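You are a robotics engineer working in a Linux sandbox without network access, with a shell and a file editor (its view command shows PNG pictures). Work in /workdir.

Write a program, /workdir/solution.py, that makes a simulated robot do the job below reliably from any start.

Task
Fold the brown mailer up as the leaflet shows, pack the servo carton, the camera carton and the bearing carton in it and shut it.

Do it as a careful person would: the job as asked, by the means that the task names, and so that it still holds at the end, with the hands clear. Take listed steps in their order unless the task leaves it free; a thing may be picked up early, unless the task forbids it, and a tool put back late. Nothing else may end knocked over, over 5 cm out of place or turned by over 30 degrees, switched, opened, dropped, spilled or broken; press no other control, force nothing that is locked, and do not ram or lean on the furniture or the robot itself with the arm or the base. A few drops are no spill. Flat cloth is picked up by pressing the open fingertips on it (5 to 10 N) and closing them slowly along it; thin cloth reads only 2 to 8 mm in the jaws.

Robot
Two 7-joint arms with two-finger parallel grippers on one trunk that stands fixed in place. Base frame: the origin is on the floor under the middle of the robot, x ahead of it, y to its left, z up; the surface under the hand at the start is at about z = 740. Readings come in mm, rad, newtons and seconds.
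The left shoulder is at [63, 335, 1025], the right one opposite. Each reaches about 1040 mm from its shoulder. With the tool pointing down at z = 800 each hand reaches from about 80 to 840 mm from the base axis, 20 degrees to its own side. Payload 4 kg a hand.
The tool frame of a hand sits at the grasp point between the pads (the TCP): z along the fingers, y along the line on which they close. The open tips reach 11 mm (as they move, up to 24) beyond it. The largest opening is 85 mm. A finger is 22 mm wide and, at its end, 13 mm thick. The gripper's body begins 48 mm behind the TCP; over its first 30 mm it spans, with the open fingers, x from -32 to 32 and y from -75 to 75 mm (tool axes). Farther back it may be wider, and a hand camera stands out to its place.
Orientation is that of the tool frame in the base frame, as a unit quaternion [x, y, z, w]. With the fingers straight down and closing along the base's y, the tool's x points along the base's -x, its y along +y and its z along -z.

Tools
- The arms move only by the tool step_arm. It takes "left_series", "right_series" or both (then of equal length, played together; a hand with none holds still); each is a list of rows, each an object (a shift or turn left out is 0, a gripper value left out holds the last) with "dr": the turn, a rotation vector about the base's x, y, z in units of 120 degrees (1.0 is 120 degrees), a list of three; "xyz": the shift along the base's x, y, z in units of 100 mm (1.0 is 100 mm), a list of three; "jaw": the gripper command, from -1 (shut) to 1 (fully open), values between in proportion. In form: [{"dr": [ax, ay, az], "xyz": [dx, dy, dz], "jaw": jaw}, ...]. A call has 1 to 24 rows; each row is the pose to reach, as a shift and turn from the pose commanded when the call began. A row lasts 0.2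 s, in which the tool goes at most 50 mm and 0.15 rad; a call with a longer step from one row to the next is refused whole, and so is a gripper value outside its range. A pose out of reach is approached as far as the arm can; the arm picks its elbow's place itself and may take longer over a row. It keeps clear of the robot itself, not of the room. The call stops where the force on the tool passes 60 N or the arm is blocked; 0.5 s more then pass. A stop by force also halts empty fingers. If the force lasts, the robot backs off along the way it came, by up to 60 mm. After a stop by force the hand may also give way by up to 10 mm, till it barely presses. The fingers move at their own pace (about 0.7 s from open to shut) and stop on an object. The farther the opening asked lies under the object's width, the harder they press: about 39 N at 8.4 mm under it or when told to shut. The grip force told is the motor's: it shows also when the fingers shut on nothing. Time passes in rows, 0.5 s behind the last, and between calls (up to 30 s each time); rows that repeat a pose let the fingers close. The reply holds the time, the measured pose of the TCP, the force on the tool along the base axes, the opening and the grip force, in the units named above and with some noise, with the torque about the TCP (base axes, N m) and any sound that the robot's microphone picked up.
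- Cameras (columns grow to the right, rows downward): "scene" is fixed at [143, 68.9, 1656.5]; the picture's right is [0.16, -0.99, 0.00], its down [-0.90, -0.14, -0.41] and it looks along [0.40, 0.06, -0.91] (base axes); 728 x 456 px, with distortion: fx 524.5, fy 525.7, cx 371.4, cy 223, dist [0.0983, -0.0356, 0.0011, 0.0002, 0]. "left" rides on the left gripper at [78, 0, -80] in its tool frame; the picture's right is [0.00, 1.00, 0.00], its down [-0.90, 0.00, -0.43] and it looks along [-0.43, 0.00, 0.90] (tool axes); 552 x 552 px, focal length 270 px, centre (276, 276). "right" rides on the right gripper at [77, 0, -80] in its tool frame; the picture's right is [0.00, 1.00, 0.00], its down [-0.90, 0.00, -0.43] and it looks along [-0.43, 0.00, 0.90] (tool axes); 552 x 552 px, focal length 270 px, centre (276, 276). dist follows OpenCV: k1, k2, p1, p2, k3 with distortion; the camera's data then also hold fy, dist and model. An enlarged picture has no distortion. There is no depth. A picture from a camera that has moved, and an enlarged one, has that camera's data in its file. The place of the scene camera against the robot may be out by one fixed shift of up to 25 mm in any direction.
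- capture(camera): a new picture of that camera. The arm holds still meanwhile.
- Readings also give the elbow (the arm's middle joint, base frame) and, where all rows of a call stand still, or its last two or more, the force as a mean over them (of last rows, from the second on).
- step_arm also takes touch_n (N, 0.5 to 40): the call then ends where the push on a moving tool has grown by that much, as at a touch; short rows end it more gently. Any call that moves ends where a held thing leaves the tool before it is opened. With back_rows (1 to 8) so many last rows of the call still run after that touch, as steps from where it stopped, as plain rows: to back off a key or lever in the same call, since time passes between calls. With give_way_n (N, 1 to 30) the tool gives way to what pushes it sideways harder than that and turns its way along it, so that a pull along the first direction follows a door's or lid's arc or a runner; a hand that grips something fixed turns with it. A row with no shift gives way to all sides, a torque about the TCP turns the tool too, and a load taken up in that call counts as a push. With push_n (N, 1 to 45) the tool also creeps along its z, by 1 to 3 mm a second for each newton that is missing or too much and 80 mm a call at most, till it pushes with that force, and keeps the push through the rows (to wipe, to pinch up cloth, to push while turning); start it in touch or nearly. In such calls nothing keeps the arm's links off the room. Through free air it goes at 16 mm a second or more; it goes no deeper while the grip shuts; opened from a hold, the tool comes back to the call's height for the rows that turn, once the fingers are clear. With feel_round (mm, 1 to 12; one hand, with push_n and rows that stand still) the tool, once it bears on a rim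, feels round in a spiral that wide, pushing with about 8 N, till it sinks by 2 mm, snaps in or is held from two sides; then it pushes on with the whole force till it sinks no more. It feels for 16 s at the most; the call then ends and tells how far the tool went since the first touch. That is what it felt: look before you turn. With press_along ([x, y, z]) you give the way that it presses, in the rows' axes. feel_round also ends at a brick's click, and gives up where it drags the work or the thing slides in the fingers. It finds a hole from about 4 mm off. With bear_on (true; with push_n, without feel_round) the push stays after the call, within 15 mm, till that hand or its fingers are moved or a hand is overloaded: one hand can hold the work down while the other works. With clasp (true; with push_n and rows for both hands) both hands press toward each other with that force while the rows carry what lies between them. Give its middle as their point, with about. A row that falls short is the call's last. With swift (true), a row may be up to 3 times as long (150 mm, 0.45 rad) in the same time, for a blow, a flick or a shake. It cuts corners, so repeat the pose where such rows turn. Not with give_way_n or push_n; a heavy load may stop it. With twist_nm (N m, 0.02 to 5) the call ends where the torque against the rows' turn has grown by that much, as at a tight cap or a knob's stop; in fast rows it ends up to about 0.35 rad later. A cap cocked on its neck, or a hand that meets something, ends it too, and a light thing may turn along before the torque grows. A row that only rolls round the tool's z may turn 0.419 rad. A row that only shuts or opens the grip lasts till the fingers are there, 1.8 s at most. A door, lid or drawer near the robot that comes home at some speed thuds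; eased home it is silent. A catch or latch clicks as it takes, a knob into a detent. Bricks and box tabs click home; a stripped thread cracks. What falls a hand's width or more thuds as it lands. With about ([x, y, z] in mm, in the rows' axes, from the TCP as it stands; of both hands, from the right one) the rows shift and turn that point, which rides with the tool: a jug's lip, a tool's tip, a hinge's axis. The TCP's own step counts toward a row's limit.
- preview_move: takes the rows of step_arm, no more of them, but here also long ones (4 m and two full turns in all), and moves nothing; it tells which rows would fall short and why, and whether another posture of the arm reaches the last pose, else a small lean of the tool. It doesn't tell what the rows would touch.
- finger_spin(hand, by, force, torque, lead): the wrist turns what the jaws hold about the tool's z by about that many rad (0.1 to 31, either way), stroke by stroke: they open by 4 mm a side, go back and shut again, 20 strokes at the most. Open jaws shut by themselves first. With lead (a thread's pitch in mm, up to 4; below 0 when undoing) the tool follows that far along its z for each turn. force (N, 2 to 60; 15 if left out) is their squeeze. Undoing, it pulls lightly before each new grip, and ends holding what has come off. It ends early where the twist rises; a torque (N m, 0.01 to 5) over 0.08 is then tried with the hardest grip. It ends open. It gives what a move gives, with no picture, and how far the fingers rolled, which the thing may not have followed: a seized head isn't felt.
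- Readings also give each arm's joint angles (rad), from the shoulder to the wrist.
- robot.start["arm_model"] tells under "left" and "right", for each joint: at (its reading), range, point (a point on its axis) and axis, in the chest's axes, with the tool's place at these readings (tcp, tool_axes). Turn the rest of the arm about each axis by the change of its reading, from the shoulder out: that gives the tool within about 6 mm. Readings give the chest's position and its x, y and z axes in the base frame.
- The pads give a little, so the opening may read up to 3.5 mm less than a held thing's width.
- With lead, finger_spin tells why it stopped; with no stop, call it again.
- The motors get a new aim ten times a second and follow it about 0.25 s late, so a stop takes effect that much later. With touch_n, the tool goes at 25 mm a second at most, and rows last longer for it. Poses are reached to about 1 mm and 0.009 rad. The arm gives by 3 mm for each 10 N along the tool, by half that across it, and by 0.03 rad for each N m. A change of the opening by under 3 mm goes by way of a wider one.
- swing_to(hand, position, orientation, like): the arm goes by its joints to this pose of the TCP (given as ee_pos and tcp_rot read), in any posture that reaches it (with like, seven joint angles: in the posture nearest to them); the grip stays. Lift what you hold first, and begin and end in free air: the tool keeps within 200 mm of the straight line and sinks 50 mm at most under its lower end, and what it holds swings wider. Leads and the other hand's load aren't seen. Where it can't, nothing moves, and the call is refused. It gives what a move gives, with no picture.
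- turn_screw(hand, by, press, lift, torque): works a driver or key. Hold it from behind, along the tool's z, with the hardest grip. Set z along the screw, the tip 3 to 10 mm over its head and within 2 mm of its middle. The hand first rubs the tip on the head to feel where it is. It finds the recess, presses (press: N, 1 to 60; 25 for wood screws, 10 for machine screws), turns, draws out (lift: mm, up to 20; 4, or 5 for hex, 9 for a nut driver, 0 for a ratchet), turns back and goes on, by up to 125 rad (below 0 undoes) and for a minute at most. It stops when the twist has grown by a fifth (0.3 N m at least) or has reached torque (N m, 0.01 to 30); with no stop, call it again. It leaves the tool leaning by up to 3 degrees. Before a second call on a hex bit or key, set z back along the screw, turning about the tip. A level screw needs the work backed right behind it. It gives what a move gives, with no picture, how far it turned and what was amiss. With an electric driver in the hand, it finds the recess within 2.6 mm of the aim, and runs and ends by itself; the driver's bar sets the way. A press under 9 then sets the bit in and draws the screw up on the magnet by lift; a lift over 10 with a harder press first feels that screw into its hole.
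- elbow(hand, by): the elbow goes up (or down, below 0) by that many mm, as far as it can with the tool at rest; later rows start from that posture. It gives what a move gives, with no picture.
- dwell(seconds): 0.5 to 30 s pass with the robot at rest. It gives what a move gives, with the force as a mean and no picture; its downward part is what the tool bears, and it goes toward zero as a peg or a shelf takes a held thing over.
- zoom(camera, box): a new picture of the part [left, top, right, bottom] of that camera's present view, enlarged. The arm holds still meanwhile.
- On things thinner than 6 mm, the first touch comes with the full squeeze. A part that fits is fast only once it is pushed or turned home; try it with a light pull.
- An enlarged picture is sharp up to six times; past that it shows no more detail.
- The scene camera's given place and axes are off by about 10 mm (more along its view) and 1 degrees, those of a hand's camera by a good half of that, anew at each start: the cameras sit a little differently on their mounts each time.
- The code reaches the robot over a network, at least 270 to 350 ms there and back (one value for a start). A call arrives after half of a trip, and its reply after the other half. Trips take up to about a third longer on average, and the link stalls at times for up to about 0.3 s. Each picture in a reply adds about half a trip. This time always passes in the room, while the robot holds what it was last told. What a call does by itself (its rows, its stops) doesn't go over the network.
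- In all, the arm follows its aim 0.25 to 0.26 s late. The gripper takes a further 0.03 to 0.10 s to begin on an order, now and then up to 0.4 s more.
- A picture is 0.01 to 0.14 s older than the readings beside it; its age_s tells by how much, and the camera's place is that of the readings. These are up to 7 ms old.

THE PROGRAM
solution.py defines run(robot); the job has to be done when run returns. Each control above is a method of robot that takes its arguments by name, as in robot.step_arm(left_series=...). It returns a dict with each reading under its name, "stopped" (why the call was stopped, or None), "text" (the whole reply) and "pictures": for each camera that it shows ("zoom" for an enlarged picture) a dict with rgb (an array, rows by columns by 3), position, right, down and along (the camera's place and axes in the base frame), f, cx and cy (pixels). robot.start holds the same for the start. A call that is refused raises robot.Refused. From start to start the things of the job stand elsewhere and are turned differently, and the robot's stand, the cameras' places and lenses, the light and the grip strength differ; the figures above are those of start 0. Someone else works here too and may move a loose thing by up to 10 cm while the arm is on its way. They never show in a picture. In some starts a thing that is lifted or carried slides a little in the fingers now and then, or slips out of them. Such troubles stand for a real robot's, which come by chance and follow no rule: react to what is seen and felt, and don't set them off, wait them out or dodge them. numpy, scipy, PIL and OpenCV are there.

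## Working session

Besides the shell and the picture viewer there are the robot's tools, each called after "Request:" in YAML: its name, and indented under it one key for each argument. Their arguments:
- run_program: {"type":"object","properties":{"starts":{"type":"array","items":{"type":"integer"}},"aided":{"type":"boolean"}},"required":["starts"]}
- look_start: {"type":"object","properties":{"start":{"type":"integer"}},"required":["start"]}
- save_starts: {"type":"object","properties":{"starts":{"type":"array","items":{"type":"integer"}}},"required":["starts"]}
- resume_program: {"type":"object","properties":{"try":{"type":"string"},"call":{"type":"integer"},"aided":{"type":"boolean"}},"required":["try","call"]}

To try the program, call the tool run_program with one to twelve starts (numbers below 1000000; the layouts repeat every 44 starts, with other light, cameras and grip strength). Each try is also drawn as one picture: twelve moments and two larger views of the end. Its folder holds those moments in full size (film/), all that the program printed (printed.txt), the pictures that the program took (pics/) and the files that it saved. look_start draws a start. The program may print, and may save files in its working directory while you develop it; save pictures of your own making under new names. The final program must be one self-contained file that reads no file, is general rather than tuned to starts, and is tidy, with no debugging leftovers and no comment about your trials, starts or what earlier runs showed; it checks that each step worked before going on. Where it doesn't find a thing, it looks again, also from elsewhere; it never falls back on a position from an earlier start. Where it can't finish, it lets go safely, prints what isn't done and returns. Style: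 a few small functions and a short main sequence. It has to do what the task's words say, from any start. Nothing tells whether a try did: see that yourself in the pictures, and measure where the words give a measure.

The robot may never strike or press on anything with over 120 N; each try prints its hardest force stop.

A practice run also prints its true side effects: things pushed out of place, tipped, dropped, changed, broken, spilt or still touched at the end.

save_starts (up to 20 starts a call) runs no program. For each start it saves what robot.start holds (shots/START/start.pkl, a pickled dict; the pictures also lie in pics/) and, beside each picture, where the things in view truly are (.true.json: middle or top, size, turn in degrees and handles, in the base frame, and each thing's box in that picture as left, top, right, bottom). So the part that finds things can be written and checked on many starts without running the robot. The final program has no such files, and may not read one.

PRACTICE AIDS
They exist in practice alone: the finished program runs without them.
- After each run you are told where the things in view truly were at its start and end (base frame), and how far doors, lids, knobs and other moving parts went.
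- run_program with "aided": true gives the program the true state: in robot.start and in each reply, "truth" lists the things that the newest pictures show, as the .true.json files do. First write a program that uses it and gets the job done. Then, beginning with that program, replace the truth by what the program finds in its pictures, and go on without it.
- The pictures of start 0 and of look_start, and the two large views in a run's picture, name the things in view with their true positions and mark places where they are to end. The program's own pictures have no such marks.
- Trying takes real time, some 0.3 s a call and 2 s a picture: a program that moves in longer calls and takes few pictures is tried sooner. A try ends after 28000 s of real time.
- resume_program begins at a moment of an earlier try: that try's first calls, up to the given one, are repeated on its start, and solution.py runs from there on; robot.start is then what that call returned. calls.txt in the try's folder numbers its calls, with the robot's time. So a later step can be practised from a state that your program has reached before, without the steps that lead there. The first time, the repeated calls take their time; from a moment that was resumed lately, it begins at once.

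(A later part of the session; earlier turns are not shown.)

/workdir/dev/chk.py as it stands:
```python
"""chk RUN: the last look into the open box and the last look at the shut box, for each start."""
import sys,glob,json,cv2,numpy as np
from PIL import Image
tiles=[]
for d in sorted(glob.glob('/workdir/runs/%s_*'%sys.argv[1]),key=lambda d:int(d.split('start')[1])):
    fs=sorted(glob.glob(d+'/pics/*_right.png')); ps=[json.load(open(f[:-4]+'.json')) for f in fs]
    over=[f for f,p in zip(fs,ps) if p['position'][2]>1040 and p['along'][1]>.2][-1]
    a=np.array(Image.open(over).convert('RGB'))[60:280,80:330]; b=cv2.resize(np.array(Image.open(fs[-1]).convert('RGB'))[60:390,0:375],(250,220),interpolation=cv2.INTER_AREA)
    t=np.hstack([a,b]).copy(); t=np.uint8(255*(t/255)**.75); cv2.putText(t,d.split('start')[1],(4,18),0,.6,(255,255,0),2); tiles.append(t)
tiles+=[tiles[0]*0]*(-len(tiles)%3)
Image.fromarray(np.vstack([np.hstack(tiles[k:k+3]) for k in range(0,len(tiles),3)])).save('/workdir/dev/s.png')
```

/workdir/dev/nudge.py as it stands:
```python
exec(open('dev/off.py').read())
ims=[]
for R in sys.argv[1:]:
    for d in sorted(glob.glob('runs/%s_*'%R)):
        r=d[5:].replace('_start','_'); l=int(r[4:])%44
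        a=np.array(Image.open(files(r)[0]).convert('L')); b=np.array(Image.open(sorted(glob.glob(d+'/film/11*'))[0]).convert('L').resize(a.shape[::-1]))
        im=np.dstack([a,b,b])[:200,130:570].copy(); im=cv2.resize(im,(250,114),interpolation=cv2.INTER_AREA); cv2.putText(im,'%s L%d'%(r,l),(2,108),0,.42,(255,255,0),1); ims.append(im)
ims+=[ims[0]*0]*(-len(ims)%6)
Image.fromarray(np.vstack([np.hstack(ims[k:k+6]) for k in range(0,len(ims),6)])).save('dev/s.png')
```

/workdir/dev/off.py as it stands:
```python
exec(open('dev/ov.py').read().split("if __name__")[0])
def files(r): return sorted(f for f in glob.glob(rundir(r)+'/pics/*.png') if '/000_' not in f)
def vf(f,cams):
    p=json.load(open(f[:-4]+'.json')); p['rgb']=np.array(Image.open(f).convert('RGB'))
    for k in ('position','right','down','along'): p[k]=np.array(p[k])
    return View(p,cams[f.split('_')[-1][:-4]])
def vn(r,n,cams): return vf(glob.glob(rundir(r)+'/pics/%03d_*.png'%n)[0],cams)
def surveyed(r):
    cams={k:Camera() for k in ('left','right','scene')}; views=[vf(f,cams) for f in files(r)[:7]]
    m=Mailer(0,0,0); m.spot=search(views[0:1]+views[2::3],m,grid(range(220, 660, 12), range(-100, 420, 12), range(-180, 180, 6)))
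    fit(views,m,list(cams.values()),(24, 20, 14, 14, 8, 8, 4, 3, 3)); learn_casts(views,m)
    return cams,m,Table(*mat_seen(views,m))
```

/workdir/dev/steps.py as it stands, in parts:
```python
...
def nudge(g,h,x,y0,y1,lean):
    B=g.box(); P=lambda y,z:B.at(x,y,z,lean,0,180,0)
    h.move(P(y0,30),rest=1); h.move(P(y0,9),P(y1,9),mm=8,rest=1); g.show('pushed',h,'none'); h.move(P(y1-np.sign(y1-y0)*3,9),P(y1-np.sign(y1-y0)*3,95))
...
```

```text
truly, parts that move: brown mailer left wall top turns from 90 (shut) to 0 (open) degrees: -0 at the start, -3.3 to 88.2 on the way, 83.8 at the end; brown mailer left back ear turns from 90 (shut) to 0 (open) degrees: 0 at the start, -0.9 to 151.5 on the way, 91.1 at the end; brown mailer left inner wall turns from 90 (shut) to 0 (open) degrees: -0 at the start, -0 to 127.6 on the way, 95.5 at the end; brown mailer left outer wall turns from 90 (shut) to 0 (open) degrees: -0 at the start, -0 to 90.6 on the way, 89.6 at the end; brown mailer right inner wall turns from 90 (shut) to 0 (open) degrees: -0 at the start, -0 to 127.4 on the way, 92.4 at the end; brown mailer left lid wing turns from 90 (shut) to 0 (open) degrees: 0 at the start, 0 to 163 on the way, 90.6 at the end; brown mailer right wall top turns from 90 (shut) to 0 (open) degrees: -0 at the start, -3.4 to 90.6 on the way, 86.9 at the end; brown mailer left front ear turns from 90 (shut) to 0 (open) degrees: -0 at the start, -10.8 to 152 on the way, 89.4 at the end
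The mailer is folded, packed and shut.

start 715: the program ran to its end; ended at 1303 s after 586 calls; force stops 0; side effects: none; picture: runs/084_start715/film.png
truly, at the start (base frame, mm): brown mailer middle [430.0, 94.0, 741.0], turned 93.0 degrees; servo carton middle [550.0, -186.0, 750.0], turned 18.0 degrees; brown mailer inside top [426.0, 94.0, 742.0], turned 93.0 degrees; camera carton middle [359.0, -189.0, 748.0], turned -173.0 degrees; bearing carton middle [459.0, -183.0, 748.0], turned -26.0 degrees; blue lead middle [471.0, -415.0, 742.0]; blue plug middle [578.0, -385.0, 745.0], turned -90.0 degrees; blue plug middle [578.0, -445.0, 745.0], turned -90.0 degrees; brown mailer right front ear middle [505.0, 204.0, 741.0], turned to -0.0 degrees (shut 90.0, open 0.0); brown mailer front wall middle [512.0, 98.0, 741.0], turned to 0.0 degrees (shut 90.0, open 0.0); brown mailer right outer wall middle [425.0, 211.0, 741.0], turned to -0.0 degrees (shut 90.0, open 0.0); brown mailer right wall top middle [423.0, 244.0, 741.0], turned to -0.0 degrees (shut 90.0, open 0.0); red plug middle [579.0, -524.0, 746.0], turned -90.0 degrees; brown mailer right inner wall middle [422.0, 276.0, 741.0], turned to -0.0 degrees (shut 90.0, open 0.0); brown mailer right back ear middle [346.0, 196.0, 741.0], turned to 0.0 degrees (shut 90.0, open 0.0); brown mailer back wall middle [349.0, 90.0, 741.0], turned to 0.0 degrees (shut 90.0, open 0.0)
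truly, at the end (base frame, mm): brown mailer middle [473.0, 142.0, 741.0], turned -79.0 degrees; claw link middle [395.0, 495.0, 757.0], turned -90.0 degrees; pin cap middle [395.0, 418.0, 752.0], turned 90.0 degrees; gear arm middle [460.0, 495.0, 757.0], turned -90.0 degrees; pin cap middle [460.0, 418.0, 752.0], turned 90.0 degrees; brown mailer right wall top middle [490.0, 59.0, 802.0], turned to 85.8 degrees (shut 90.0, open 0.0); brown mailer right front ear middle [462.0, 53.0, 770.0], turned to 89.4 degrees (shut 90.0, open 0.0); parts board middle [510.0, 470.0, 747.0], turned -90.0 degrees; brown mailer right lid wing middle [489.0, 66.0, 778.0], turned to 90.2 degrees (shut 90.0, open 0.0); brown mailer right outer wall middle [491.0, 56.0, 772.0], turned to 89.6 degrees (shut 90.0, open 0.0); brown mailer right inner wall middle [490.0, 62.0, 773.0], turned to 93.5 degrees (shut 90.0, open 0.0); brown mailer left wall top middle [457.0, 225.0, 802.0], turned to 87.5 degrees (shut 90.0, open 0.0); brown mailer lid middle [474.0, 142.0, 801.0], turned to 90.2 degrees (shut 90.0, open 0.0); right claw finger middle [582.0, 512.0, 764.0], turned -90.0 degrees; brown mailer tuck flap middle [425.0, 132.0, 773.0], turned to 89.4 degrees (shut 90.0, open 0.0); brown mailer front wall middle [423.0, 131.0, 771.0], turned to 89.3 degrees (shut 90.0, open 0.0)
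truly, parts that move: brown mailer right front ear turns from 90 (shut) to 0 (open) degrees: -0 at the start, -7.8 to 146.9 on the way, 89.4 at the end; brown mailer front wall turns from 90 (shut) to 0 (open) degrees: 0 at the start, 0 to 142.1 on the way, 89.3 at the end; brown mailer right outer wall turns from 90 (shut) to 0 (open) degrees: -0 at the start, -3.5 to 90.5 on the way, 89.6 at the end; brown mailer right wall top turns from 90 (shut) to 0 (open) degrees: -0 at the start, -3.6 to 90 on the way, 85.8 at the end; brown mailer right inner wall turns from 90 (shut) to 0 (open) degrees: -0 at the start, -0 to 124.7 on the way, 93.5 at the end; brown mailer right back ear turns from 90 (shut) to 0 (open) degrees: 0 at the start, -7.9 to 149.1 on the way, 89.5 at the end; brown mailer back wall turns from 90 (shut) to 0 (open) degrees: 0 at the start, -0.1 to 92.4 on the way, 91.1 at the end; brown mailer left inner wall turns from 90 (shut) to 0 (open) degrees: -0 at the start, -0 to 124.7 on the way, 91.8 at the end
The mailer is folded, packed and shut.

start 719: the program ran to its end; ended at 1355 s after 612 calls; force stops 0; side effects: none; picture: runs/084_start719/film.png
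truly, at the start (base frame, mm): brown mailer middle [545.0, 145.0, 741.0], turned -24.0 degrees; servo carton middle [550.0, -118.0, 750.0], turned -84.0 degrees; brown mailer inside top [546.0, 149.0, 742.0], turned -24.0 degrees; camera carton middle [618.0, -88.0, 748.0], turned -5.0 degrees; bearing carton middle [673.0, -157.0, 748.0], turned -165.0 degrees; blue plug middle [578.0, -335.0, 745.0], turned -90.0 degrees; blue lead middle [471.0, -365.0, 742.0]; blue plug middle [578.0, -395.0, 745.0], turned -90.0 degrees; brown mailer left back ear middle [480.0, 262.0, 741.0], turned to 0.0 degrees (shut 90.0, open 0.0); brown mailer left outer wall middle [437.0, 194.0, 741.0], turned to -0.0 degrees (shut 90.0, open 0.0); brown mailer left wall top middle [407.0, 207.0, 741.0], turned to -0.0 degrees (shut 90.0, open 0.0); brown mailer back wall middle [578.0, 220.0, 741.0], turned to -0.0 degrees (shut 90.0, open 0.0); brown mailer left lid wing middle [521.0, 334.0, 741.0], turned to 0.0 degrees (shut 90.0, open 0.0); brown mailer left inner wall middle [378.0, 221.0, 741.0], turned to -0.0 degrees (shut 90.0, open 0.0); brown mailer lid middle [611.0, 293.0, 741.0], turned to -0.0 degrees (shut 90.0, open 0.0); brown mailer left front ear middle [414.0, 117.0, 741.0], turned to -0.0 degrees (shut 90.0, open 0.0)
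truly, at the end (base frame, mm): brown mailer middle [470.0, 141.0, 741.0], turned -79.0 degrees; pin cap middle [395.0, 468.0, 752.0], turned 90.0 degrees; claw link middle [395.0, 545.0, 757.0], turned -90.0 degrees; pin cap middle [460.0, 468.0, 752.0], turned 90.0 degrees; gear arm middle [460.0, 545.0, 757.0], turned -90.0 degrees; brown mailer right wall top middle [487.0, 58.0, 802.0], turned to 85.4 degrees (shut 90.0, open 0.0); brown mailer right front ear middle [458.0, 53.0, 770.0], turned to 89.4 degrees (shut 90.0, open 0.0); parts board middle [510.0, 520.0, 747.0], turned -90.0 degrees; brown mailer right outer wall middle [487.0, 55.0, 772.0], turned to 89.6 degrees (shut 90.0, open 0.0); brown mailer right lid wing middle [486.0, 66.0, 778.0], turned to 91.5 degrees (shut 90.0, open 0.0); brown mailer right inner wall middle [486.0, 61.0, 773.0], turned to 93.9 degrees (shut 90.0, open 0.0); brown mailer left wall top middle [453.0, 224.0, 802.0], turned to 83.9 degrees (shut 90.0, open 0.0); gear cover middle [588.0, 478.0, 756.0], turned -90.0 degrees; brown mailer lid middle [470.0, 141.0, 800.0], turned to 91.0 degrees (shut 90.0, open 0.0); brown mailer front wall middle [419.0, 131.0, 771.0], turned to 89.2 degrees (shut 90.0, open 0.0); brown mailer tuck flap middle [422.0, 131.0, 771.0], turned to 88.6 degrees (shut 90.0, open 0.0)
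truly, parts that move: brown mailer left back ear turns from 90 (shut) to 0 (open) degrees: 0 at the start, -1 to 149.8 on the way, 89.4 at the end; brown mailer left outer wall turns from 90 (shut) to 0 (open) degrees: -0 at the start, -0.1 to 90.5 on the way, 89.6 at the end; brown mailer left wall top turns from 90 (shut) to 0 (open) degrees: -0 at the start, -3.1 to 87.7 on the way, 83.9 at the end; brown mailer back wall turns from 90 (shut) to 0 (open) degrees: -0 at the start, -0.1 to 92.4 on the way, 91.1 at the end; brown mailer left lid wing turns from 90 (shut) to 0 (open) degrees: 0 at the start, 0 to 164.1 on the way, 91.1 at the end; brown mailer left inner wall turns from 90 (shut) to 0 (open) degrees: -0 at the start, -0 to 126.5 on the way, 95.4 at the end; brown mailer lid turns from 90 (shut) to 0 (open) degrees: -0 at the start, -0.8 to 91.2 on the way, 91 at the end; brown mailer left front ear turns from 90 (shut) to 0 (open) degrees: -0 at the start, -10.7 to 150.8 on the way, 89.4 at the end
The mailer is folded, packed and shut.

start 721: the program ran to its end; ended at 1269 s after 609 calls; force stops 0; side effects: none; picture: runs/084_start721/film.png
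truly, at the start (base frame, mm): brown mailer middle [463.0, 261.0, 741.0], turned -83.0 degrees; servo carton middle [377.0, -72.0, 750.0], turned 135.0 degrees; brown mailer inside top [467.0, 261.0, 742.0], turned -83.0 degrees; camera carton middle [499.0, -35.0, 748.0], turned 110.0 degrees; bearing carton middle [393.0, 57.0, 748.0], turned -73.0 degrees; brown mailer left back ear middle [530.0, 376.0, 741.0], turned to 0.0 degrees (shut 90.0, open 0.0); brown mailer left outer wall middle [450.0, 377.0, 741.0], turned to -0.0 degrees (shut 90.0, open 0.0); brown mailer back wall middle [544.0, 270.0, 741.0], turned to -0.0 degrees (shut 90.0, open 0.0); brown mailer left wall top middle [446.0, 410.0, 741.0], turned to -0.0 degrees (shut 90.0, open 0.0); brown mailer left lid wing middle [613.0, 378.0, 741.0], turned to 0.0 degrees (shut 90.0, open 0.0); brown mailer left inner wall middle [442.0, 442.0, 741.0], turned to -0.0 degrees (shut 90.0, open 0.0); brown mailer lid middle [624.0, 279.0, 741.0], turned to -0.0 degrees (shut 90.0, open 0.0); brown mailer left front ear middle [371.0, 357.0, 741.0], turned to -0.0 degrees (shut 90.0, open 0.0); brown mailer front wall middle [382.0, 251.0, 741.0], turned to 0.0 degrees (shut 90.0, open 0.0); pin cap middle [460.0, 518.0, 752.0], turned 90.0 degrees; brown mailer right back ear middle [554.0, 164.0, 741.0], turned to 0.0 degrees (shut 90.0, open 0.0)
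truly, at the end (base frame, mm): brown mailer middle [498.0, 190.0, 741.0], turned -82.0 degrees; pin cap middle [395.0, 518.0, 752.0], turned 90.0 degrees; pin cap middle [460.0, 518.0, 752.0], turned 90.0 degrees; claw link middle [395.0, 595.0, 757.0], turned -90.0 degrees; gear arm middle [460.0, 595.0, 757.0], turned -90.0 degrees; brown mailer left wall top middle [486.0, 274.0, 802.0], turned to 87.0 degrees (shut 90.0, open 0.0); parts board middle [510.0, 570.0, 747.0], turned -90.0 degrees; brown mailer right wall top middle [510.0, 106.0, 802.0], turned to 87.4 degrees (shut 90.0, open 0.0); brown mailer left front ear middle [457.0, 269.0, 770.0], turned to 89.4 degrees (shut 90.0, open 0.0); brown mailer left outer wall middle [485.0, 276.0, 772.0], turned to 89.6 degrees (shut 90.0, open 0.0); brown mailer left lid wing middle [487.0, 267.0, 779.0], turned to 89.1 degrees (shut 90.0, open 0.0); brown mailer left inner wall middle [486.0, 270.0, 773.0], turned to 92.3 degrees (shut 90.0, open 0.0); brown mailer right front ear middle [481.0, 102.0, 770.0], turned to 89.4 degrees (shut 90.0, open 0.0); gear cover middle [588.0, 528.0, 756.0], turned -90.0 degrees; brown mailer right lid wing middle [508.0, 114.0, 779.0], turned to 90.5 degrees (shut 90.0, open 0.0); brown mailer right outer wall middle [510.0, 104.0, 772.0], turned to 89.6 degrees (shut 90.0, open 0.0)
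truly, parts that move: brown mailer left back ear turns from 90 (shut) to 0 (open) degrees: 0 at the start, -0.9 to 147.7 on the way, 91.2 at the end; brown mailer left outer wall turns from 90 (shut) to 0 (open) degrees: -0 at the start, -0 to 90.5 on the way, 89.6 at the end; brown mailer back wall turns from 90 (shut) to 0 (open) degrees: -0 at the start, -0.1 to 92.4 on the way, 91.1 at the end; brown mailer left wall top turns from 90 (shut) to 0 (open) degrees: -0 at the start, -3.2 to 87.6 on the way, 87 at the end; brown mailer left lid wing turns from 90 (shut) to 0 (open) degrees: 0 at the start, 0 to 161.9 on the way, 89.1 at the end; brown mailer left inner wall turns from 90 (shut) to 0 (open) degrees: -0 at the start, -0 to 126.9 on the way, 92.3 at the end; brown mailer lid turns from 90 (shut) to 0 (open) degrees: -0 at the start, -1.3 to 89.2 on the way, 89 at the end; brown mailer left front ear turns from 90 (shut) to 0 (open) degrees: -0 at the start, -7.2 to 148.5 on the way, 89.4 at the end
The mailer is folded, packed and shut.

start 723: the program ran to its end; ended at 1301 s after 614 calls; force stops 0; side effects: none; picture: runs/084_start723/film.png
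truly, at the start (base frame, mm): brown mailer middle [354.0, 90.0, 741.0], turned -100.0 degrees; servo carton middle [397.0, -186.0, 750.0], turned -77.0 degrees; brown mailer inside top [358.0, 89.0, 742.0], turned -100.0 degrees; camera carton middle [445.0, -92.0, 748.0], turned -118.0 degrees; bearing carton middle [601.0, -111.0, 748.0], turned -147.0 degrees; brown mailer back wall middle [435.0, 75.0, 741.0], turned to -0.0 degrees (shut 90.0, open 0.0); brown mailer left back ear middle [452.0, 181.0, 741.0], turned to 0.0 degrees (shut 90.0, open 0.0); brown mailer lid middle [513.0, 61.0, 741.0], turned to -0.0 degrees (shut 90.0, open 0.0); brown mailer left lid wing middle [532.0, 159.0, 741.0], turned to 0.0 degrees (shut 90.0, open 0.0); brown mailer left outer wall middle [376.0, 206.0, 741.0], turned to -0.0 degrees (shut 90.0, open 0.0); brown mailer left wall top middle [382.0, 238.0, 741.0], turned to -0.0 degrees (shut 90.0, open 0.0); brown mailer right back ear middle [414.0, -29.0, 741.0], turned to 0.0 degrees (shut 90.0, open 0.0); brown mailer tuck flap middle [589.0, 47.0, 741.0], turned to -0.0 degrees (shut 90.0, open 0.0); brown mailer left inner wall middle [387.0, 270.0, 741.0], turned to -0.0 degrees (shut 90.0, open 0.0); brown mailer right lid wing middle [496.0, -37.0, 741.0], turned to 0.0 degrees (shut 90.0, open 0.0); blue plug middle [479.0, -385.0, 745.0], turned -90.0 degrees
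truly, at the end (base frame, mm): brown mailer middle [473.0, 141.0, 741.0], turned -78.0 degrees; parts board middle [410.0, 470.0, 747.0], turned -90.0 degrees; brown mailer right wall top middle [491.0, 59.0, 802.0], turned to 83.3 degrees (shut 90.0, open 0.0); gear cover middle [488.0, 428.0, 756.0], turned -90.0 degrees; brown mailer right front ear middle [462.0, 53.0, 770.0], turned to 89.4 degrees (shut 90.0, open 0.0); brown mailer right lid wing middle [490.0, 66.0, 778.0], turned to 89.9 degrees (shut 90.0, open 0.0); brown mailer right outer wall middle [491.0, 56.0, 772.0], turned to 89.6 degrees (shut 90.0, open 0.0); brown mailer right inner wall middle [490.0, 62.0, 773.0], turned to 96.0 degrees (shut 90.0, open 0.0); brown mailer left wall top middle [455.0, 224.0, 802.0], turned to 83.6 degrees (shut 90.0, open 0.0); brown mailer lid middle [473.0, 142.0, 800.0], turned to 91.3 degrees (shut 90.0, open 0.0); brown mailer front wall middle [422.0, 131.0, 771.0], turned to 89.6 degrees (shut 90.0, open 0.0); brown mailer tuck flap middle [425.0, 131.0, 771.0], turned to 88.3 degrees (shut 90.0, open 0.0); brown mailer left outer wall middle [454.0, 227.0, 772.0], turned to 89.6 degrees (shut 90.0, open 0.0); brown mailer left front ear middle [426.0, 218.0, 770.0], turned to 89.4 degrees (shut 90.0, open 0.0); brown mailer left inner wall middle [455.0, 221.0, 773.0], turned to 95.7 degrees (shut 90.0, open 0.0); brown mailer back wall middle [522.0, 152.0, 772.0], turned to 90.8 degrees (shut 90.0, open 0.0)
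truly, parts that move: brown mailer back wall turns from 90 (shut) to 0 (open) degrees: -0 at the start, -0.1 to 91.3 on the way, 90.8 at the end; brown mailer left back ear turns from 90 (shut) to 0 (open) degrees: 0 at the start, -1.1 to 148 on the way, 89.4 at the end; brown mailer lid turns from 90 (shut) to 0 (open) degrees: -0 at the start, -0 to 91.4 on the way, 91.3 at the end; brown mailer left lid wing turns from 90 (shut) to 0 (open) degrees: 0 at the start, 0 to 167.1 on the way, 91.4 at the end; brown mailer left outer wall turns from 90 (shut) to 0 (open) degrees: -0 at the start, -0 to 90.5 on the way, 89.6 at the end; brown mailer left wall top turns from 90 (shut) to 0 (open) degrees: -0 at the start, -3.2 to 85.1 on the way, 83.6 at the end; brown mailer right back ear turns from 90 (shut) to 0 (open) degrees: 0 at the start, -3.4 to 148.4 on the way, 89.5 at the end; brown mailer tuck flap turns from 90 (shut) to 0 (open) degrees: -0 at the start, -39.6 to 115.6 on the way, 88.3 at the end
The mailer is folded, packed and shut.

start 725: the program ran to its end; ended at 1252 s after 576 calls; force stops 0; side effects: none; picture: runs/084_start725/film.png
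truly, at the start (base frame, mm): brown mailer middle [456.0, 126.0, 741.0], turned -92.0 degrees; servo carton middle [515.0, -161.0, 750.0], turned 57.0 degrees; brown mailer inside top [460.0, 126.0, 742.0], turned -92.0 degrees; camera carton middle [593.0, -195.0, 748.0], turned -164.0 degrees; bearing carton middle [414.0, -190.0, 748.0], turned 55.0 degrees; brown mailer left back ear middle [539.0, 231.0, 741.0], turned to 0.0 degrees (shut 90.0, open 0.0); brown mailer left outer wall middle [459.0, 244.0, 741.0], turned to -0.0 degrees (shut 90.0, open 0.0); brown mailer back wall middle [538.0, 124.0, 741.0], turned to -0.0 degrees (shut 90.0, open 0.0); brown mailer left wall top middle [460.0, 277.0, 741.0], turned to -0.0 degrees (shut 90.0, open 0.0); brown mailer left lid wing middle [621.0, 221.0, 741.0], turned to 0.0 degrees (shut 90.0, open 0.0); brown mailer left inner wall middle [461.0, 309.0, 741.0], turned to -0.0 degrees (shut 90.0, open 0.0); brown mailer left front ear middle [379.0, 235.0, 741.0], turned to -0.0 degrees (shut 90.0, open 0.0); brown mailer lid middle [618.0, 122.0, 741.0], turned to -0.0 degrees (shut 90.0, open 0.0); brown mailer front wall middle [375.0, 128.0, 741.0], turned to 0.0 degrees (shut 90.0, open 0.0); brown mailer right back ear middle [533.0, 18.0, 741.0], turned to 0.0 degrees (shut 90.0, open 0.0); brown mailer right inner wall middle [451.0, -57.0, 741.0], turned to -0.0 degrees (shut 90.0, open 0.0)
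truly, at the end (base frame, mm): claw link middle [395.0, 495.0, 757.0], turned -90.0 degrees; pin cap middle [395.0, 418.0, 752.0], turned 90.0 degrees; gear arm middle [460.0, 495.0, 757.0], turned -90.0 degrees; pin cap middle [460.0, 418.0, 752.0], turned 90.0 degrees; brown mailer right wall top middle [491.0, 61.0, 802.0], turned to 84.5 degrees (shut 90.0, open 0.0); brown mailer right front ear middle [463.0, 56.0, 770.0], turned to 89.4 degrees (shut 90.0, open 0.0); parts board middle [510.0, 470.0, 747.0], turned -90.0 degrees; brown mailer right lid wing middle [490.0, 69.0, 779.0], turned to 90.3 degrees (shut 90.0, open 0.0); brown mailer right outer wall middle [492.0, 59.0, 772.0], turned to 89.6 degrees (shut 90.0, open 0.0); brown mailer right inner wall middle [491.0, 65.0, 773.0], turned to 94.8 degrees (shut 90.0, open 0.0); brown mailer left wall top middle [457.0, 227.0, 802.0], turned to 86.3 degrees (shut 90.0, open 0.0); right claw finger middle [582.0, 512.0, 764.0], turned -90.0 degrees; brown mailer lid middle [475.0, 144.0, 801.0], turned to 89.9 degrees (shut 90.0, open 0.0); gear cover middle [588.0, 428.0, 756.0], turned -90.0 degrees; brown mailer tuck flap middle [426.0, 134.0, 774.0], turned to 89.7 degrees (shut 90.0, open 0.0); brown mailer front wall middle [424.0, 134.0, 771.0], turned to 89.7 degrees (shut 90.0, open 0.0)
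truly, parts that move: brown mailer left back ear turns from 90 (shut) to 0 (open) degrees: 0 at the start, -1 to 152.4 on the way, 91.1 at the end; brown mailer left outer wall turns from 90 (shut) to 0 (open) degrees: -0 at the start, -0 to 90.5 on the way, 89.6 at the end; brown mailer back wall turns from 90 (shut) to 0 (open) degrees: -0 at the start, -0.1 to 92.1 on the way, 90.6 at the end; brown mailer left wall top turns from 90 (shut) to 0 (open) degrees: -0 at the start, -3.4 to 87.6 on the way, 86.3 at the end; brown mailer left lid wing turns from 90 (shut) to 0 (open) degrees: 0 at the start, 0 to 163.6 on the way, 92.4 at the end; brown mailer left inner wall turns from 90 (shut) to 0 (open) degrees: -0 at the start, -0 to 127.6 on the way, 93 at the end; brown mailer left front ear turns from 90 (shut) to 0 (open) degrees: -0 at the start, -9.8 to 151.2 on the way, 89.4 at the end; brown mailer lid turns from 90 (shut) to 0 (open) degrees: -0 at the start, -0 to 90 on the way, 89.9 at the end
The mailer is folded, packed and shut.

start 729: the program ran to its end; ended at 1338 s after 628 calls; force stops 0; side effects: none; picture: runs/084_start729/film.png
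truly, at the start (base frame, mm): brown mailer middle [302.0, 108.0, 741.0], turned -85.0 degrees; servo carton middle [496.0, -80.0, 750.0], turned -127.0 degrees; brown mailer inside top [306.0, 108.0, 742.0], turned -85.0 degrees; camera carton middle [649.0, -53.0, 748.0], turned -156.0 degrees; bearing carton middle [369.0, -140.0, 748.0], turned 177.0 degrees; brown mailer left lid wing middle [454.0, 222.0, 741.0], turned to 0.0 degrees (shut 90.0, open 0.0); brown mailer left back ear middle [372.0, 222.0, 741.0], turned to 0.0 degrees (shut 90.0, open 0.0); brown mailer lid middle [463.0, 123.0, 741.0], turned to -0.0 degrees (shut 90.0, open 0.0); brown mailer tuck flap middle [540.0, 131.0, 741.0], turned to -0.0 degrees (shut 90.0, open 0.0); brown mailer back wall middle [384.0, 116.0, 741.0], turned to -0.0 degrees (shut 90.0, open 0.0); leaflet middle [744.0, 237.0, 873.0], turned -88.0 degrees; blue plug middle [479.0, -335.0, 745.0], turned -90.0 degrees; brown mailer left outer wall middle [291.0, 225.0, 741.0], turned to -0.0 degrees (shut 90.0, open 0.0); brown mailer left wall top middle [288.0, 258.0, 741.0], turned to -0.0 degrees (shut 90.0, open 0.0); brown mailer left inner wall middle [285.0, 290.0, 741.0], turned to -0.0 degrees (shut 90.0, open 0.0); blue plug middle [479.0, -395.0, 745.0], turned -90.0 degrees
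truly, at the end (base frame, mm): brown mailer middle [471.0, 143.0, 741.0], turned -78.0 degrees; pin cap middle [360.0, 468.0, 752.0], turned 90.0 degrees; gear arm middle [360.0, 545.0, 757.0], turned -90.0 degrees; pin cap middle [295.0, 468.0, 752.0], turned 90.0 degrees; claw link middle [295.0, 545.0, 757.0], turned -90.0 degrees; parts board middle [410.0, 520.0, 747.0], turned -90.0 degrees; gear cover middle [488.0, 478.0, 756.0], turned -90.0 degrees; brown mailer right wall top middle [488.0, 60.0, 802.0], turned to 83.0 degrees (shut 90.0, open 0.0); brown mailer right outer wall middle [489.0, 57.0, 772.0], turned to 89.6 degrees (shut 90.0, open 0.0); brown mailer right lid wing middle [488.0, 69.0, 778.0], turned to 94.0 degrees (shut 90.0, open 0.0); brown mailer right inner wall middle [487.0, 63.0, 773.0], turned to 96.3 degrees (shut 90.0, open 0.0); brown mailer left wall top middle [454.0, 225.0, 802.0], turned to 80.7 degrees (shut 90.0, open 0.0); brown mailer lid middle [472.0, 143.0, 800.0], turned to 92.1 degrees (shut 90.0, open 0.0); brown mailer front wall middle [421.0, 132.0, 771.0], turned to 90.4 degrees (shut 90.0, open 0.0); brown mailer tuck flap middle [423.0, 133.0, 771.0], turned to 87.5 degrees (shut 90.0, open 0.0); brown mailer left outer wall middle [453.0, 228.0, 772.0], turned to 89.6 degrees (shut 90.0, open 0.0)
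truly, parts that move: brown mailer left lid wing turns from 90 (shut) to 0 (open) degrees: 0 at the start, 0 to 164.4 on the way, 91.5 at the end; brown mailer left back ear turns from 90 (shut) to 0 (open) degrees: 0 at the start, -1.1 to 148.6 on the way, 89.4 at the end; brown mailer lid turns from 90 (shut) to 0 (open) degrees: -0 at the start, -0.3 to 92.1 on the way, 92.1 at the end; brown mailer tuck flap turns from 90 (shut) to 0 (open) degrees: -0 at the start, -38.8 to 117.2 on the way, 87.5 at the end; brown mailer back wall turns from 90 (shut) to 0 (open) degrees: -0 at the start, -0.1 to 92.1 on the way, 90.1 at the end; brown mailer left outer wall turns from 90 (shut) to 0 (open) degrees: -0 at the start, -0.1 to 90.5 on the way, 89.6 at the end; brown mailer left wall top turns from 90 (shut) to 0 (open) degrees: -0 at the start, -3.4 to 84.2 on the way, 80.7 at the end; brown mailer left inner wall turns from 90 (shut) to 0 (open) degrees: -0 at the start, -0 to 126.8 on the way, 98.5 at the end
The mailer is folded, packed and shut.

start 730: the program ran to its end; ended at 1304 s after 610 calls; force stops 0; side effects: none; picture: runs/084_start730/film.png
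truly, at the start (base frame, mm): brown mailer middle [368.0, 125.0, 741.0], turned -93.0 degrees; servo carton middle [448.0, -94.0, 750.0], turned -163.0 degrees; brown mailer inside top [372.0, 125.0, 742.0], turned -93.0 degrees; camera carton middle [378.0, -174.0, 748.0], turned 153.0 degrees; bearing carton middle [570.0, -103.0, 748.0], turned -156.0 degrees; brown mailer left lid wing middle [536.0, 215.0, 741.0], turned to 0.0 degrees (shut 90.0, open 0.0); brown mailer left back ear middle [455.0, 227.0, 741.0], turned to 0.0 degrees (shut 90.0, open 0.0); brown mailer lid middle [530.0, 115.0, 741.0], turned to -0.0 degrees (shut 90.0, open 0.0); brown mailer back wall middle [450.0, 120.0, 741.0], turned to -0.0 degrees (shut 90.0, open 0.0); brown mailer tuck flap middle [606.0, 111.0, 741.0], turned to -0.0 degrees (shut 90.0, open 0.0); brown mailer left outer wall middle [375.0, 242.0, 741.0], turned to -0.0 degrees (shut 90.0, open 0.0); brown mailer left wall top middle [377.0, 275.0, 741.0], turned to -0.0 degrees (shut 90.0, open 0.0); leaflet middle [751.0, 146.0, 873.0], turned -95.0 degrees; brown mailer left inner wall middle [379.0, 308.0, 741.0], turned to -0.0 degrees (shut 90.0, open 0.0); brown mailer right lid wing middle [524.0, 16.0, 741.0], turned to 0.0 degrees (shut 90.0, open 0.0); brown mailer right back ear middle [442.0, 14.0, 741.0], turned to 0.0 degrees (shut 90.0, open 0.0)
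truly, at the end (base frame, mm): brown mailer middle [470.0, 126.0, 741.0], turned -77.0 degrees; pin cap middle [360.0, 418.0, 752.0], turned 90.0 degrees; parts board middle [410.0, 470.0, 747.0], turned -90.0 degrees; brown mailer right wall top middle [488.0, 43.0, 802.0], turned to 83.7 degrees (shut 90.0, open 0.0); gear cover middle [488.0, 428.0, 756.0], turned -90.0 degrees; brown mailer right front ear middle [460.0, 37.0, 770.0], turned to 89.5 degrees (shut 90.0, open 0.0); brown mailer right lid wing middle [488.0, 51.0, 777.0], turned to 90.7 degrees (shut 90.0, open 0.0); brown mailer right outer wall middle [489.0, 40.0, 772.0], turned to 89.6 degrees (shut 90.0, open 0.0); brown mailer right inner wall middle [488.0, 46.0, 773.0], turned to 95.5 degrees (shut 90.0, open 0.0); brown mailer lid middle [471.0, 126.0, 800.0], turned to 92.0 degrees (shut 90.0, open 0.0); brown mailer front wall middle [420.0, 115.0, 771.0], turned to 90.2 degrees (shut 90.0, open 0.0); brown mailer tuck flap middle [422.0, 115.0, 771.0], turned to 87.5 degrees (shut 90.0, open 0.0); brown mailer left wall top middle [451.0, 208.0, 802.0], turned to 83.8 degrees (shut 90.0, open 0.0); brown mailer left outer wall middle [451.0, 211.0, 772.0], turned to 89.6 degrees (shut 90.0, open 0.0); brown mailer left front ear middle [423.0, 202.0, 770.0], turned to 89.4 degrees (shut 90.0, open 0.0); brown mailer left inner wall middle [452.0, 205.0, 773.0], turned to 95.4 degrees (shut 90.0, open 0.0)
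truly, parts that move: brown mailer left lid wing turns from 90 (shut) to 0 (open) degrees: 0 at the start, 0 to 163.2 on the way, 89.6 at the end; brown mailer left back ear turns from 90 (shut) to 0 (open) degrees: 0 at the start, -1.2 to 141.9 on the way, 89.5 at the end; brown mailer lid turns from 90 (shut) to 0 (open) degrees: -0 at the start, -0 to 92.1 on the way, 92 at the end; brown mailer back wall turns from 90 (shut) to 0 (open) degrees: -0 at the start, -0.1 to 137.8 on the way, 90.2 at the end; brown mailer tuck flap turns from 90 (shut) to 0 (open) degrees: -0 at the start, -39.8 to 116.8 on the way, 87.5 at the end; brown mailer left outer wall turns from 90 (shut) to 0 (open) degrees: -0 at the start, -0.1 to 90.5 on the way, 89.6 at the end; brown mailer left wall top turns from 90 (shut) to 0 (open) degrees: -0 at the start, -3.3 to 84.5 on the way, 83.8 at the end; brown mailer left inner wall turns from 90 (shut) to 0 (open) degrees: -0 at the start, -0 to 124.6 on the way, 95.4 at the end
The mailer is folded, packed and shut.

start 731: the program ran to its end; ended at 1299 s after 597 calls; force stops 1, the hardest at 60 N; side effects: none; picture: runs/084_start731/film.png
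truly, at the start (base frame, mm): brown mailer middle [356.0, 193.0, 741.0], turned -109.0 degrees; servo carton middle [527.0, -50.0, 750.0], turned 88.0 degrees; brown mailer inside top [360.0, 192.0, 742.0], turned -109.0 degrees; camera carton middle [595.0, -126.0, 748.0], turned -103.0 degrees; bearing carton middle [688.0, -102.0, 748.0], turned 107.0 degrees; brown mailer left back ear middle [466.0, 268.0, 741.0], turned to 0.0 degrees (shut 90.0, open 0.0); brown mailer left lid wing middle [541.0, 235.0, 741.0], turned to 0.0 degrees (shut 90.0, open 0.0); blue plug middle [528.0, -335.0, 745.0], turned -90.0 degrees; brown mailer left inner wall middle [415.0, 366.0, 741.0], turned to -0.0 degrees (shut 90.0, open 0.0); gear cover middle [538.0, 478.0, 756.0], turned -90.0 degrees; brown mailer left wall top middle [404.0, 335.0, 741.0], turned to -0.0 degrees (shut 90.0, open 0.0); brown mailer left outer wall middle [394.0, 304.0, 741.0], turned to -0.0 degrees (shut 90.0, open 0.0); pin cap middle [410.0, 468.0, 752.0], turned 90.0 degrees; blue lead middle [421.0, -365.0, 742.0]; blue plug middle [528.0, -395.0, 745.0], turned -90.0 degrees; brown mailer lid middle [509.0, 141.0, 741.0], turned to -0.0 degrees (shut 90.0, open 0.0)
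truly, at the end (base frame, mm): brown mailer middle [478.0, 152.0, 741.0], turned -78.0 degrees; pin cap middle [345.0, 468.0, 752.0], turned 90.0 degrees; pin cap middle [410.0, 468.0, 752.0], turned 90.0 degrees; claw link middle [345.0, 545.0, 757.0], turned -90.0 degrees; gear arm middle [410.0, 545.0, 757.0], turned -90.0 degrees; parts board middle [460.0, 520.0, 747.0], turned -90.0 degrees; brown mailer right wall top middle [496.0, 70.0, 802.0], turned to 89.7 degrees (shut 90.0, open 0.0); gear cover middle [538.0, 478.0, 756.0], turned -90.0 degrees; brown mailer right front ear middle [468.0, 64.0, 770.0], turned to 89.5 degrees (shut 90.0, open 0.0); right claw finger middle [532.0, 562.0, 764.0], turned -90.0 degrees; brown mailer right outer wall middle [497.0, 67.0, 772.0], turned to 89.5 degrees (shut 90.0, open 0.0); brown mailer right lid wing middle [496.0, 78.0, 778.0], turned to 91.1 degrees (shut 90.0, open 0.0); brown mailer right inner wall middle [495.0, 73.0, 772.0], turned to 89.7 degrees (shut 90.0, open 0.0); brown mailer left wall top middle [460.0, 235.0, 802.0], turned to 83.4 degrees (shut 90.0, open 0.0); brown mailer lid middle [480.0, 153.0, 801.0], turned to 91.6 degrees (shut 90.0, open 0.0); brown mailer tuck flap middle [431.0, 142.0, 773.0], turned to 88.0 degrees (shut 90.0, open 0.0)
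truly, parts that move: brown mailer left back ear turns from 90 (shut) to 0 (open) degrees: 0 at the start, -1.1 to 147.5 on the way, 90.9 at the end; brown mailer left lid wing turns from 90 (shut) to 0 (open) degrees: 0 at the start, 0 to 165.2 on the way, 92 at the end; brown mailer left inner wall turns from 90 (shut) to 0 (open) degrees: -0 at the start, -0 to 125 on the way, 95.9 at the end; brown mailer left wall top turns from 90 (shut) to 0 (open) degrees: -0 at the start, -2.8 to 87 on the way, 83.4 at the end; brown mailer left outer wall turns from 90 (shut) to 0 (open) degrees: -0 at the start, -0.1 to 90.6 on the way, 89.6 at the end; brown mailer lid turns from 90 (shut) to 0 (open) degrees: -0 at the start, -0.5 to 91.9 on the way, 91.6 at the end; brown mailer right inner wall turns from 90 (shut) to 0 (open) degrees: -0 at the start, -0 to 127.8 on the way, 89.7 at the end; brown mailer left front ear turns from 90 (shut) to 0 (open) degrees: -0 at the start, -7.8 to 150.4 on the way, 89.5 at the end
The mailer is folded, packed and shut.

start 733: the program ran to its end; ended at 1365 s after 594 calls; force stops 0; side effects: none; picture: runs/084_start733/film.png
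truly, at the start (base frame, mm): brown mailer middle [532.0, 154.0, 741.0], turned -168.0 degrees; servo carton middle [631.0, -133.0, 750.0], turned -45.0 degrees; brown mailer inside top [533.0, 150.0, 742.0], turned -168.0 degrees; camera carton middle [621.0, -231.0, 748.0], turned 53.0 degrees; bearing carton middle [714.0, -181.0, 748.0], turned 63.0 degrees; brown mailer front wall middle [515.0, 234.0, 741.0], turned to 0.0 degrees (shut 90.0, open 0.0); brown mailer back wall middle [549.0, 74.0, 741.0], turned to -0.0 degrees (shut 90.0, open 0.0); brown mailer right outer wall middle [417.0, 130.0, 741.0], turned to -0.0 degrees (shut 90.0, open 0.0); brown mailer right front ear middle [411.0, 211.0, 741.0], turned to -0.0 degrees (shut 90.0, open 0.0); brown mailer left outer wall middle [647.0, 179.0, 741.0], turned to -0.0 degrees (shut 90.0, open 0.0); brown mailer left front ear middle [620.0, 255.0, 741.0], turned to -0.0 degrees (shut 90.0, open 0.0); brown mailer right back ear middle [444.0, 54.0, 741.0], turned to 0.0 degrees (shut 90.0, open 0.0); brown mailer right wall top middle [385.0, 123.0, 741.0], turned to -0.0 degrees (shut 90.0, open 0.0); brown mailer left back ear middle [653.0, 98.0, 741.0], turned to 0.0 degrees (shut 90.0, open 0.0); brown mailer left wall top middle [679.0, 185.0, 741.0], turned to -0.0 degrees (shut 90.0, open 0.0); brown mailer right inner wall middle [353.0, 117.0, 741.0], turned to -0.0 degrees (shut 90.0, open 0.0)
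truly, at the end (base frame, mm): brown mailer middle [471.0, 141.0, 741.0], turned -78.0 degrees; claw link middle [445.0, 495.0, 757.0], turned -90.0 degrees; pin cap middle [445.0, 418.0, 752.0], turned 90.0 degrees; brown mailer right wall top middle [488.0, 58.0, 802.0], turned to 89.1 degrees (shut 90.0, open 0.0); gear arm middle [510.0, 495.0, 757.0], turned -90.0 degrees; brown mailer right front ear middle [460.0, 52.0, 770.0], turned to 89.4 degrees (shut 90.0, open 0.0); pin cap middle [510.0, 418.0, 752.0], turned 90.0 degrees; brown mailer right outer wall middle [489.0, 55.0, 772.0], turned to 89.5 degrees (shut 90.0, open 0.0); brown mailer right lid wing middle [488.0, 66.0, 778.0], turned to 90.8 degrees (shut 90.0, open 0.0); brown mailer right inner wall middle [488.0, 61.0, 772.0], turned to 90.2 degrees (shut 90.0, open 0.0); parts board middle [560.0, 470.0, 747.0], turned -90.0 degrees; brown mailer left wall top middle [455.0, 224.0, 802.0], turned to 84.5 degrees (shut 90.0, open 0.0); brown mailer lid middle [473.0, 141.0, 800.0], turned to 91.7 degrees (shut 90.0, open 0.0); brown mailer front wall middle [421.0, 131.0, 771.0], turned to 90.3 degrees (shut 90.0, open 0.0); brown mailer tuck flap middle [424.0, 131.0, 771.0], turned to 87.8 degrees (shut 90.0, open 0.0); brown mailer left outer wall middle [454.0, 226.0, 772.0], turned to 89.6 degrees (shut 90.0, open 0.0)
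truly, parts that move: brown mailer front wall turns from 90 (shut) to 0 (open) degrees: 0 at the start, 0 to 144.3 on the way, 90.3 at the end; brown mailer back wall turns from 90 (shut) to 0 (open) degrees: -0 at the start, -0 to 92.4 on the way, 90.2 at the end; brown mailer right outer wall turns from 90 (shut) to 0 (open) degrees: -0 at the start, -2.3 to 90.5 on the way, 89.5 at the end; brown mailer right front ear turns from 90 (shut) to 0 (open) degrees: -0 at the start, -12.3 to 148.2 on the way, 89.4 at the end; brown mailer left outer wall turns from 90 (shut) to 0 (open) degrees: -0 at the start, -0 to 90.5 on the way, 89.6 at the end; brown mailer left front ear turns from 90 (shut) to 0 (open) degrees: -0 at the start, -12.3 to 149.3 on the way, 89.4 at the end; brown mailer right back ear turns from 90 (shut) to 0 (open) degrees: 0 at the start, -8.6 to 147.8 on the way, 89.5 at the end; brown mailer right wall top turns from 90 (shut) to 0 (open) degrees: -0 at the start, -2.9 to 91.1 on the way, 89.1 at the end
The mailer is folded, packed and shut.
```

```bash
cd /workdir; export OMP_NUM_THREADS=1 OPENBLAS_NUM_THREADS=1; cat > dev/both <<'E'
#!/bin/bash
cd /workdir; python3 dev/nudge.py $1; cp dev/s.png dev/s1.png; python3 dev/chk.py $1; python3 -c "
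from PIL import Image
a,b=Image.open('dev/s.png'),Image.open('dev/s1.png'); S=Image.new('RGB',(1500,a.height+b.height)); S.paste(a,(0,0)); S.paste(b,(0,a.height)); S.save('dev/s.png')"
E
chmod +x dev/both; dev/both 084
```

```text
(no output)
```

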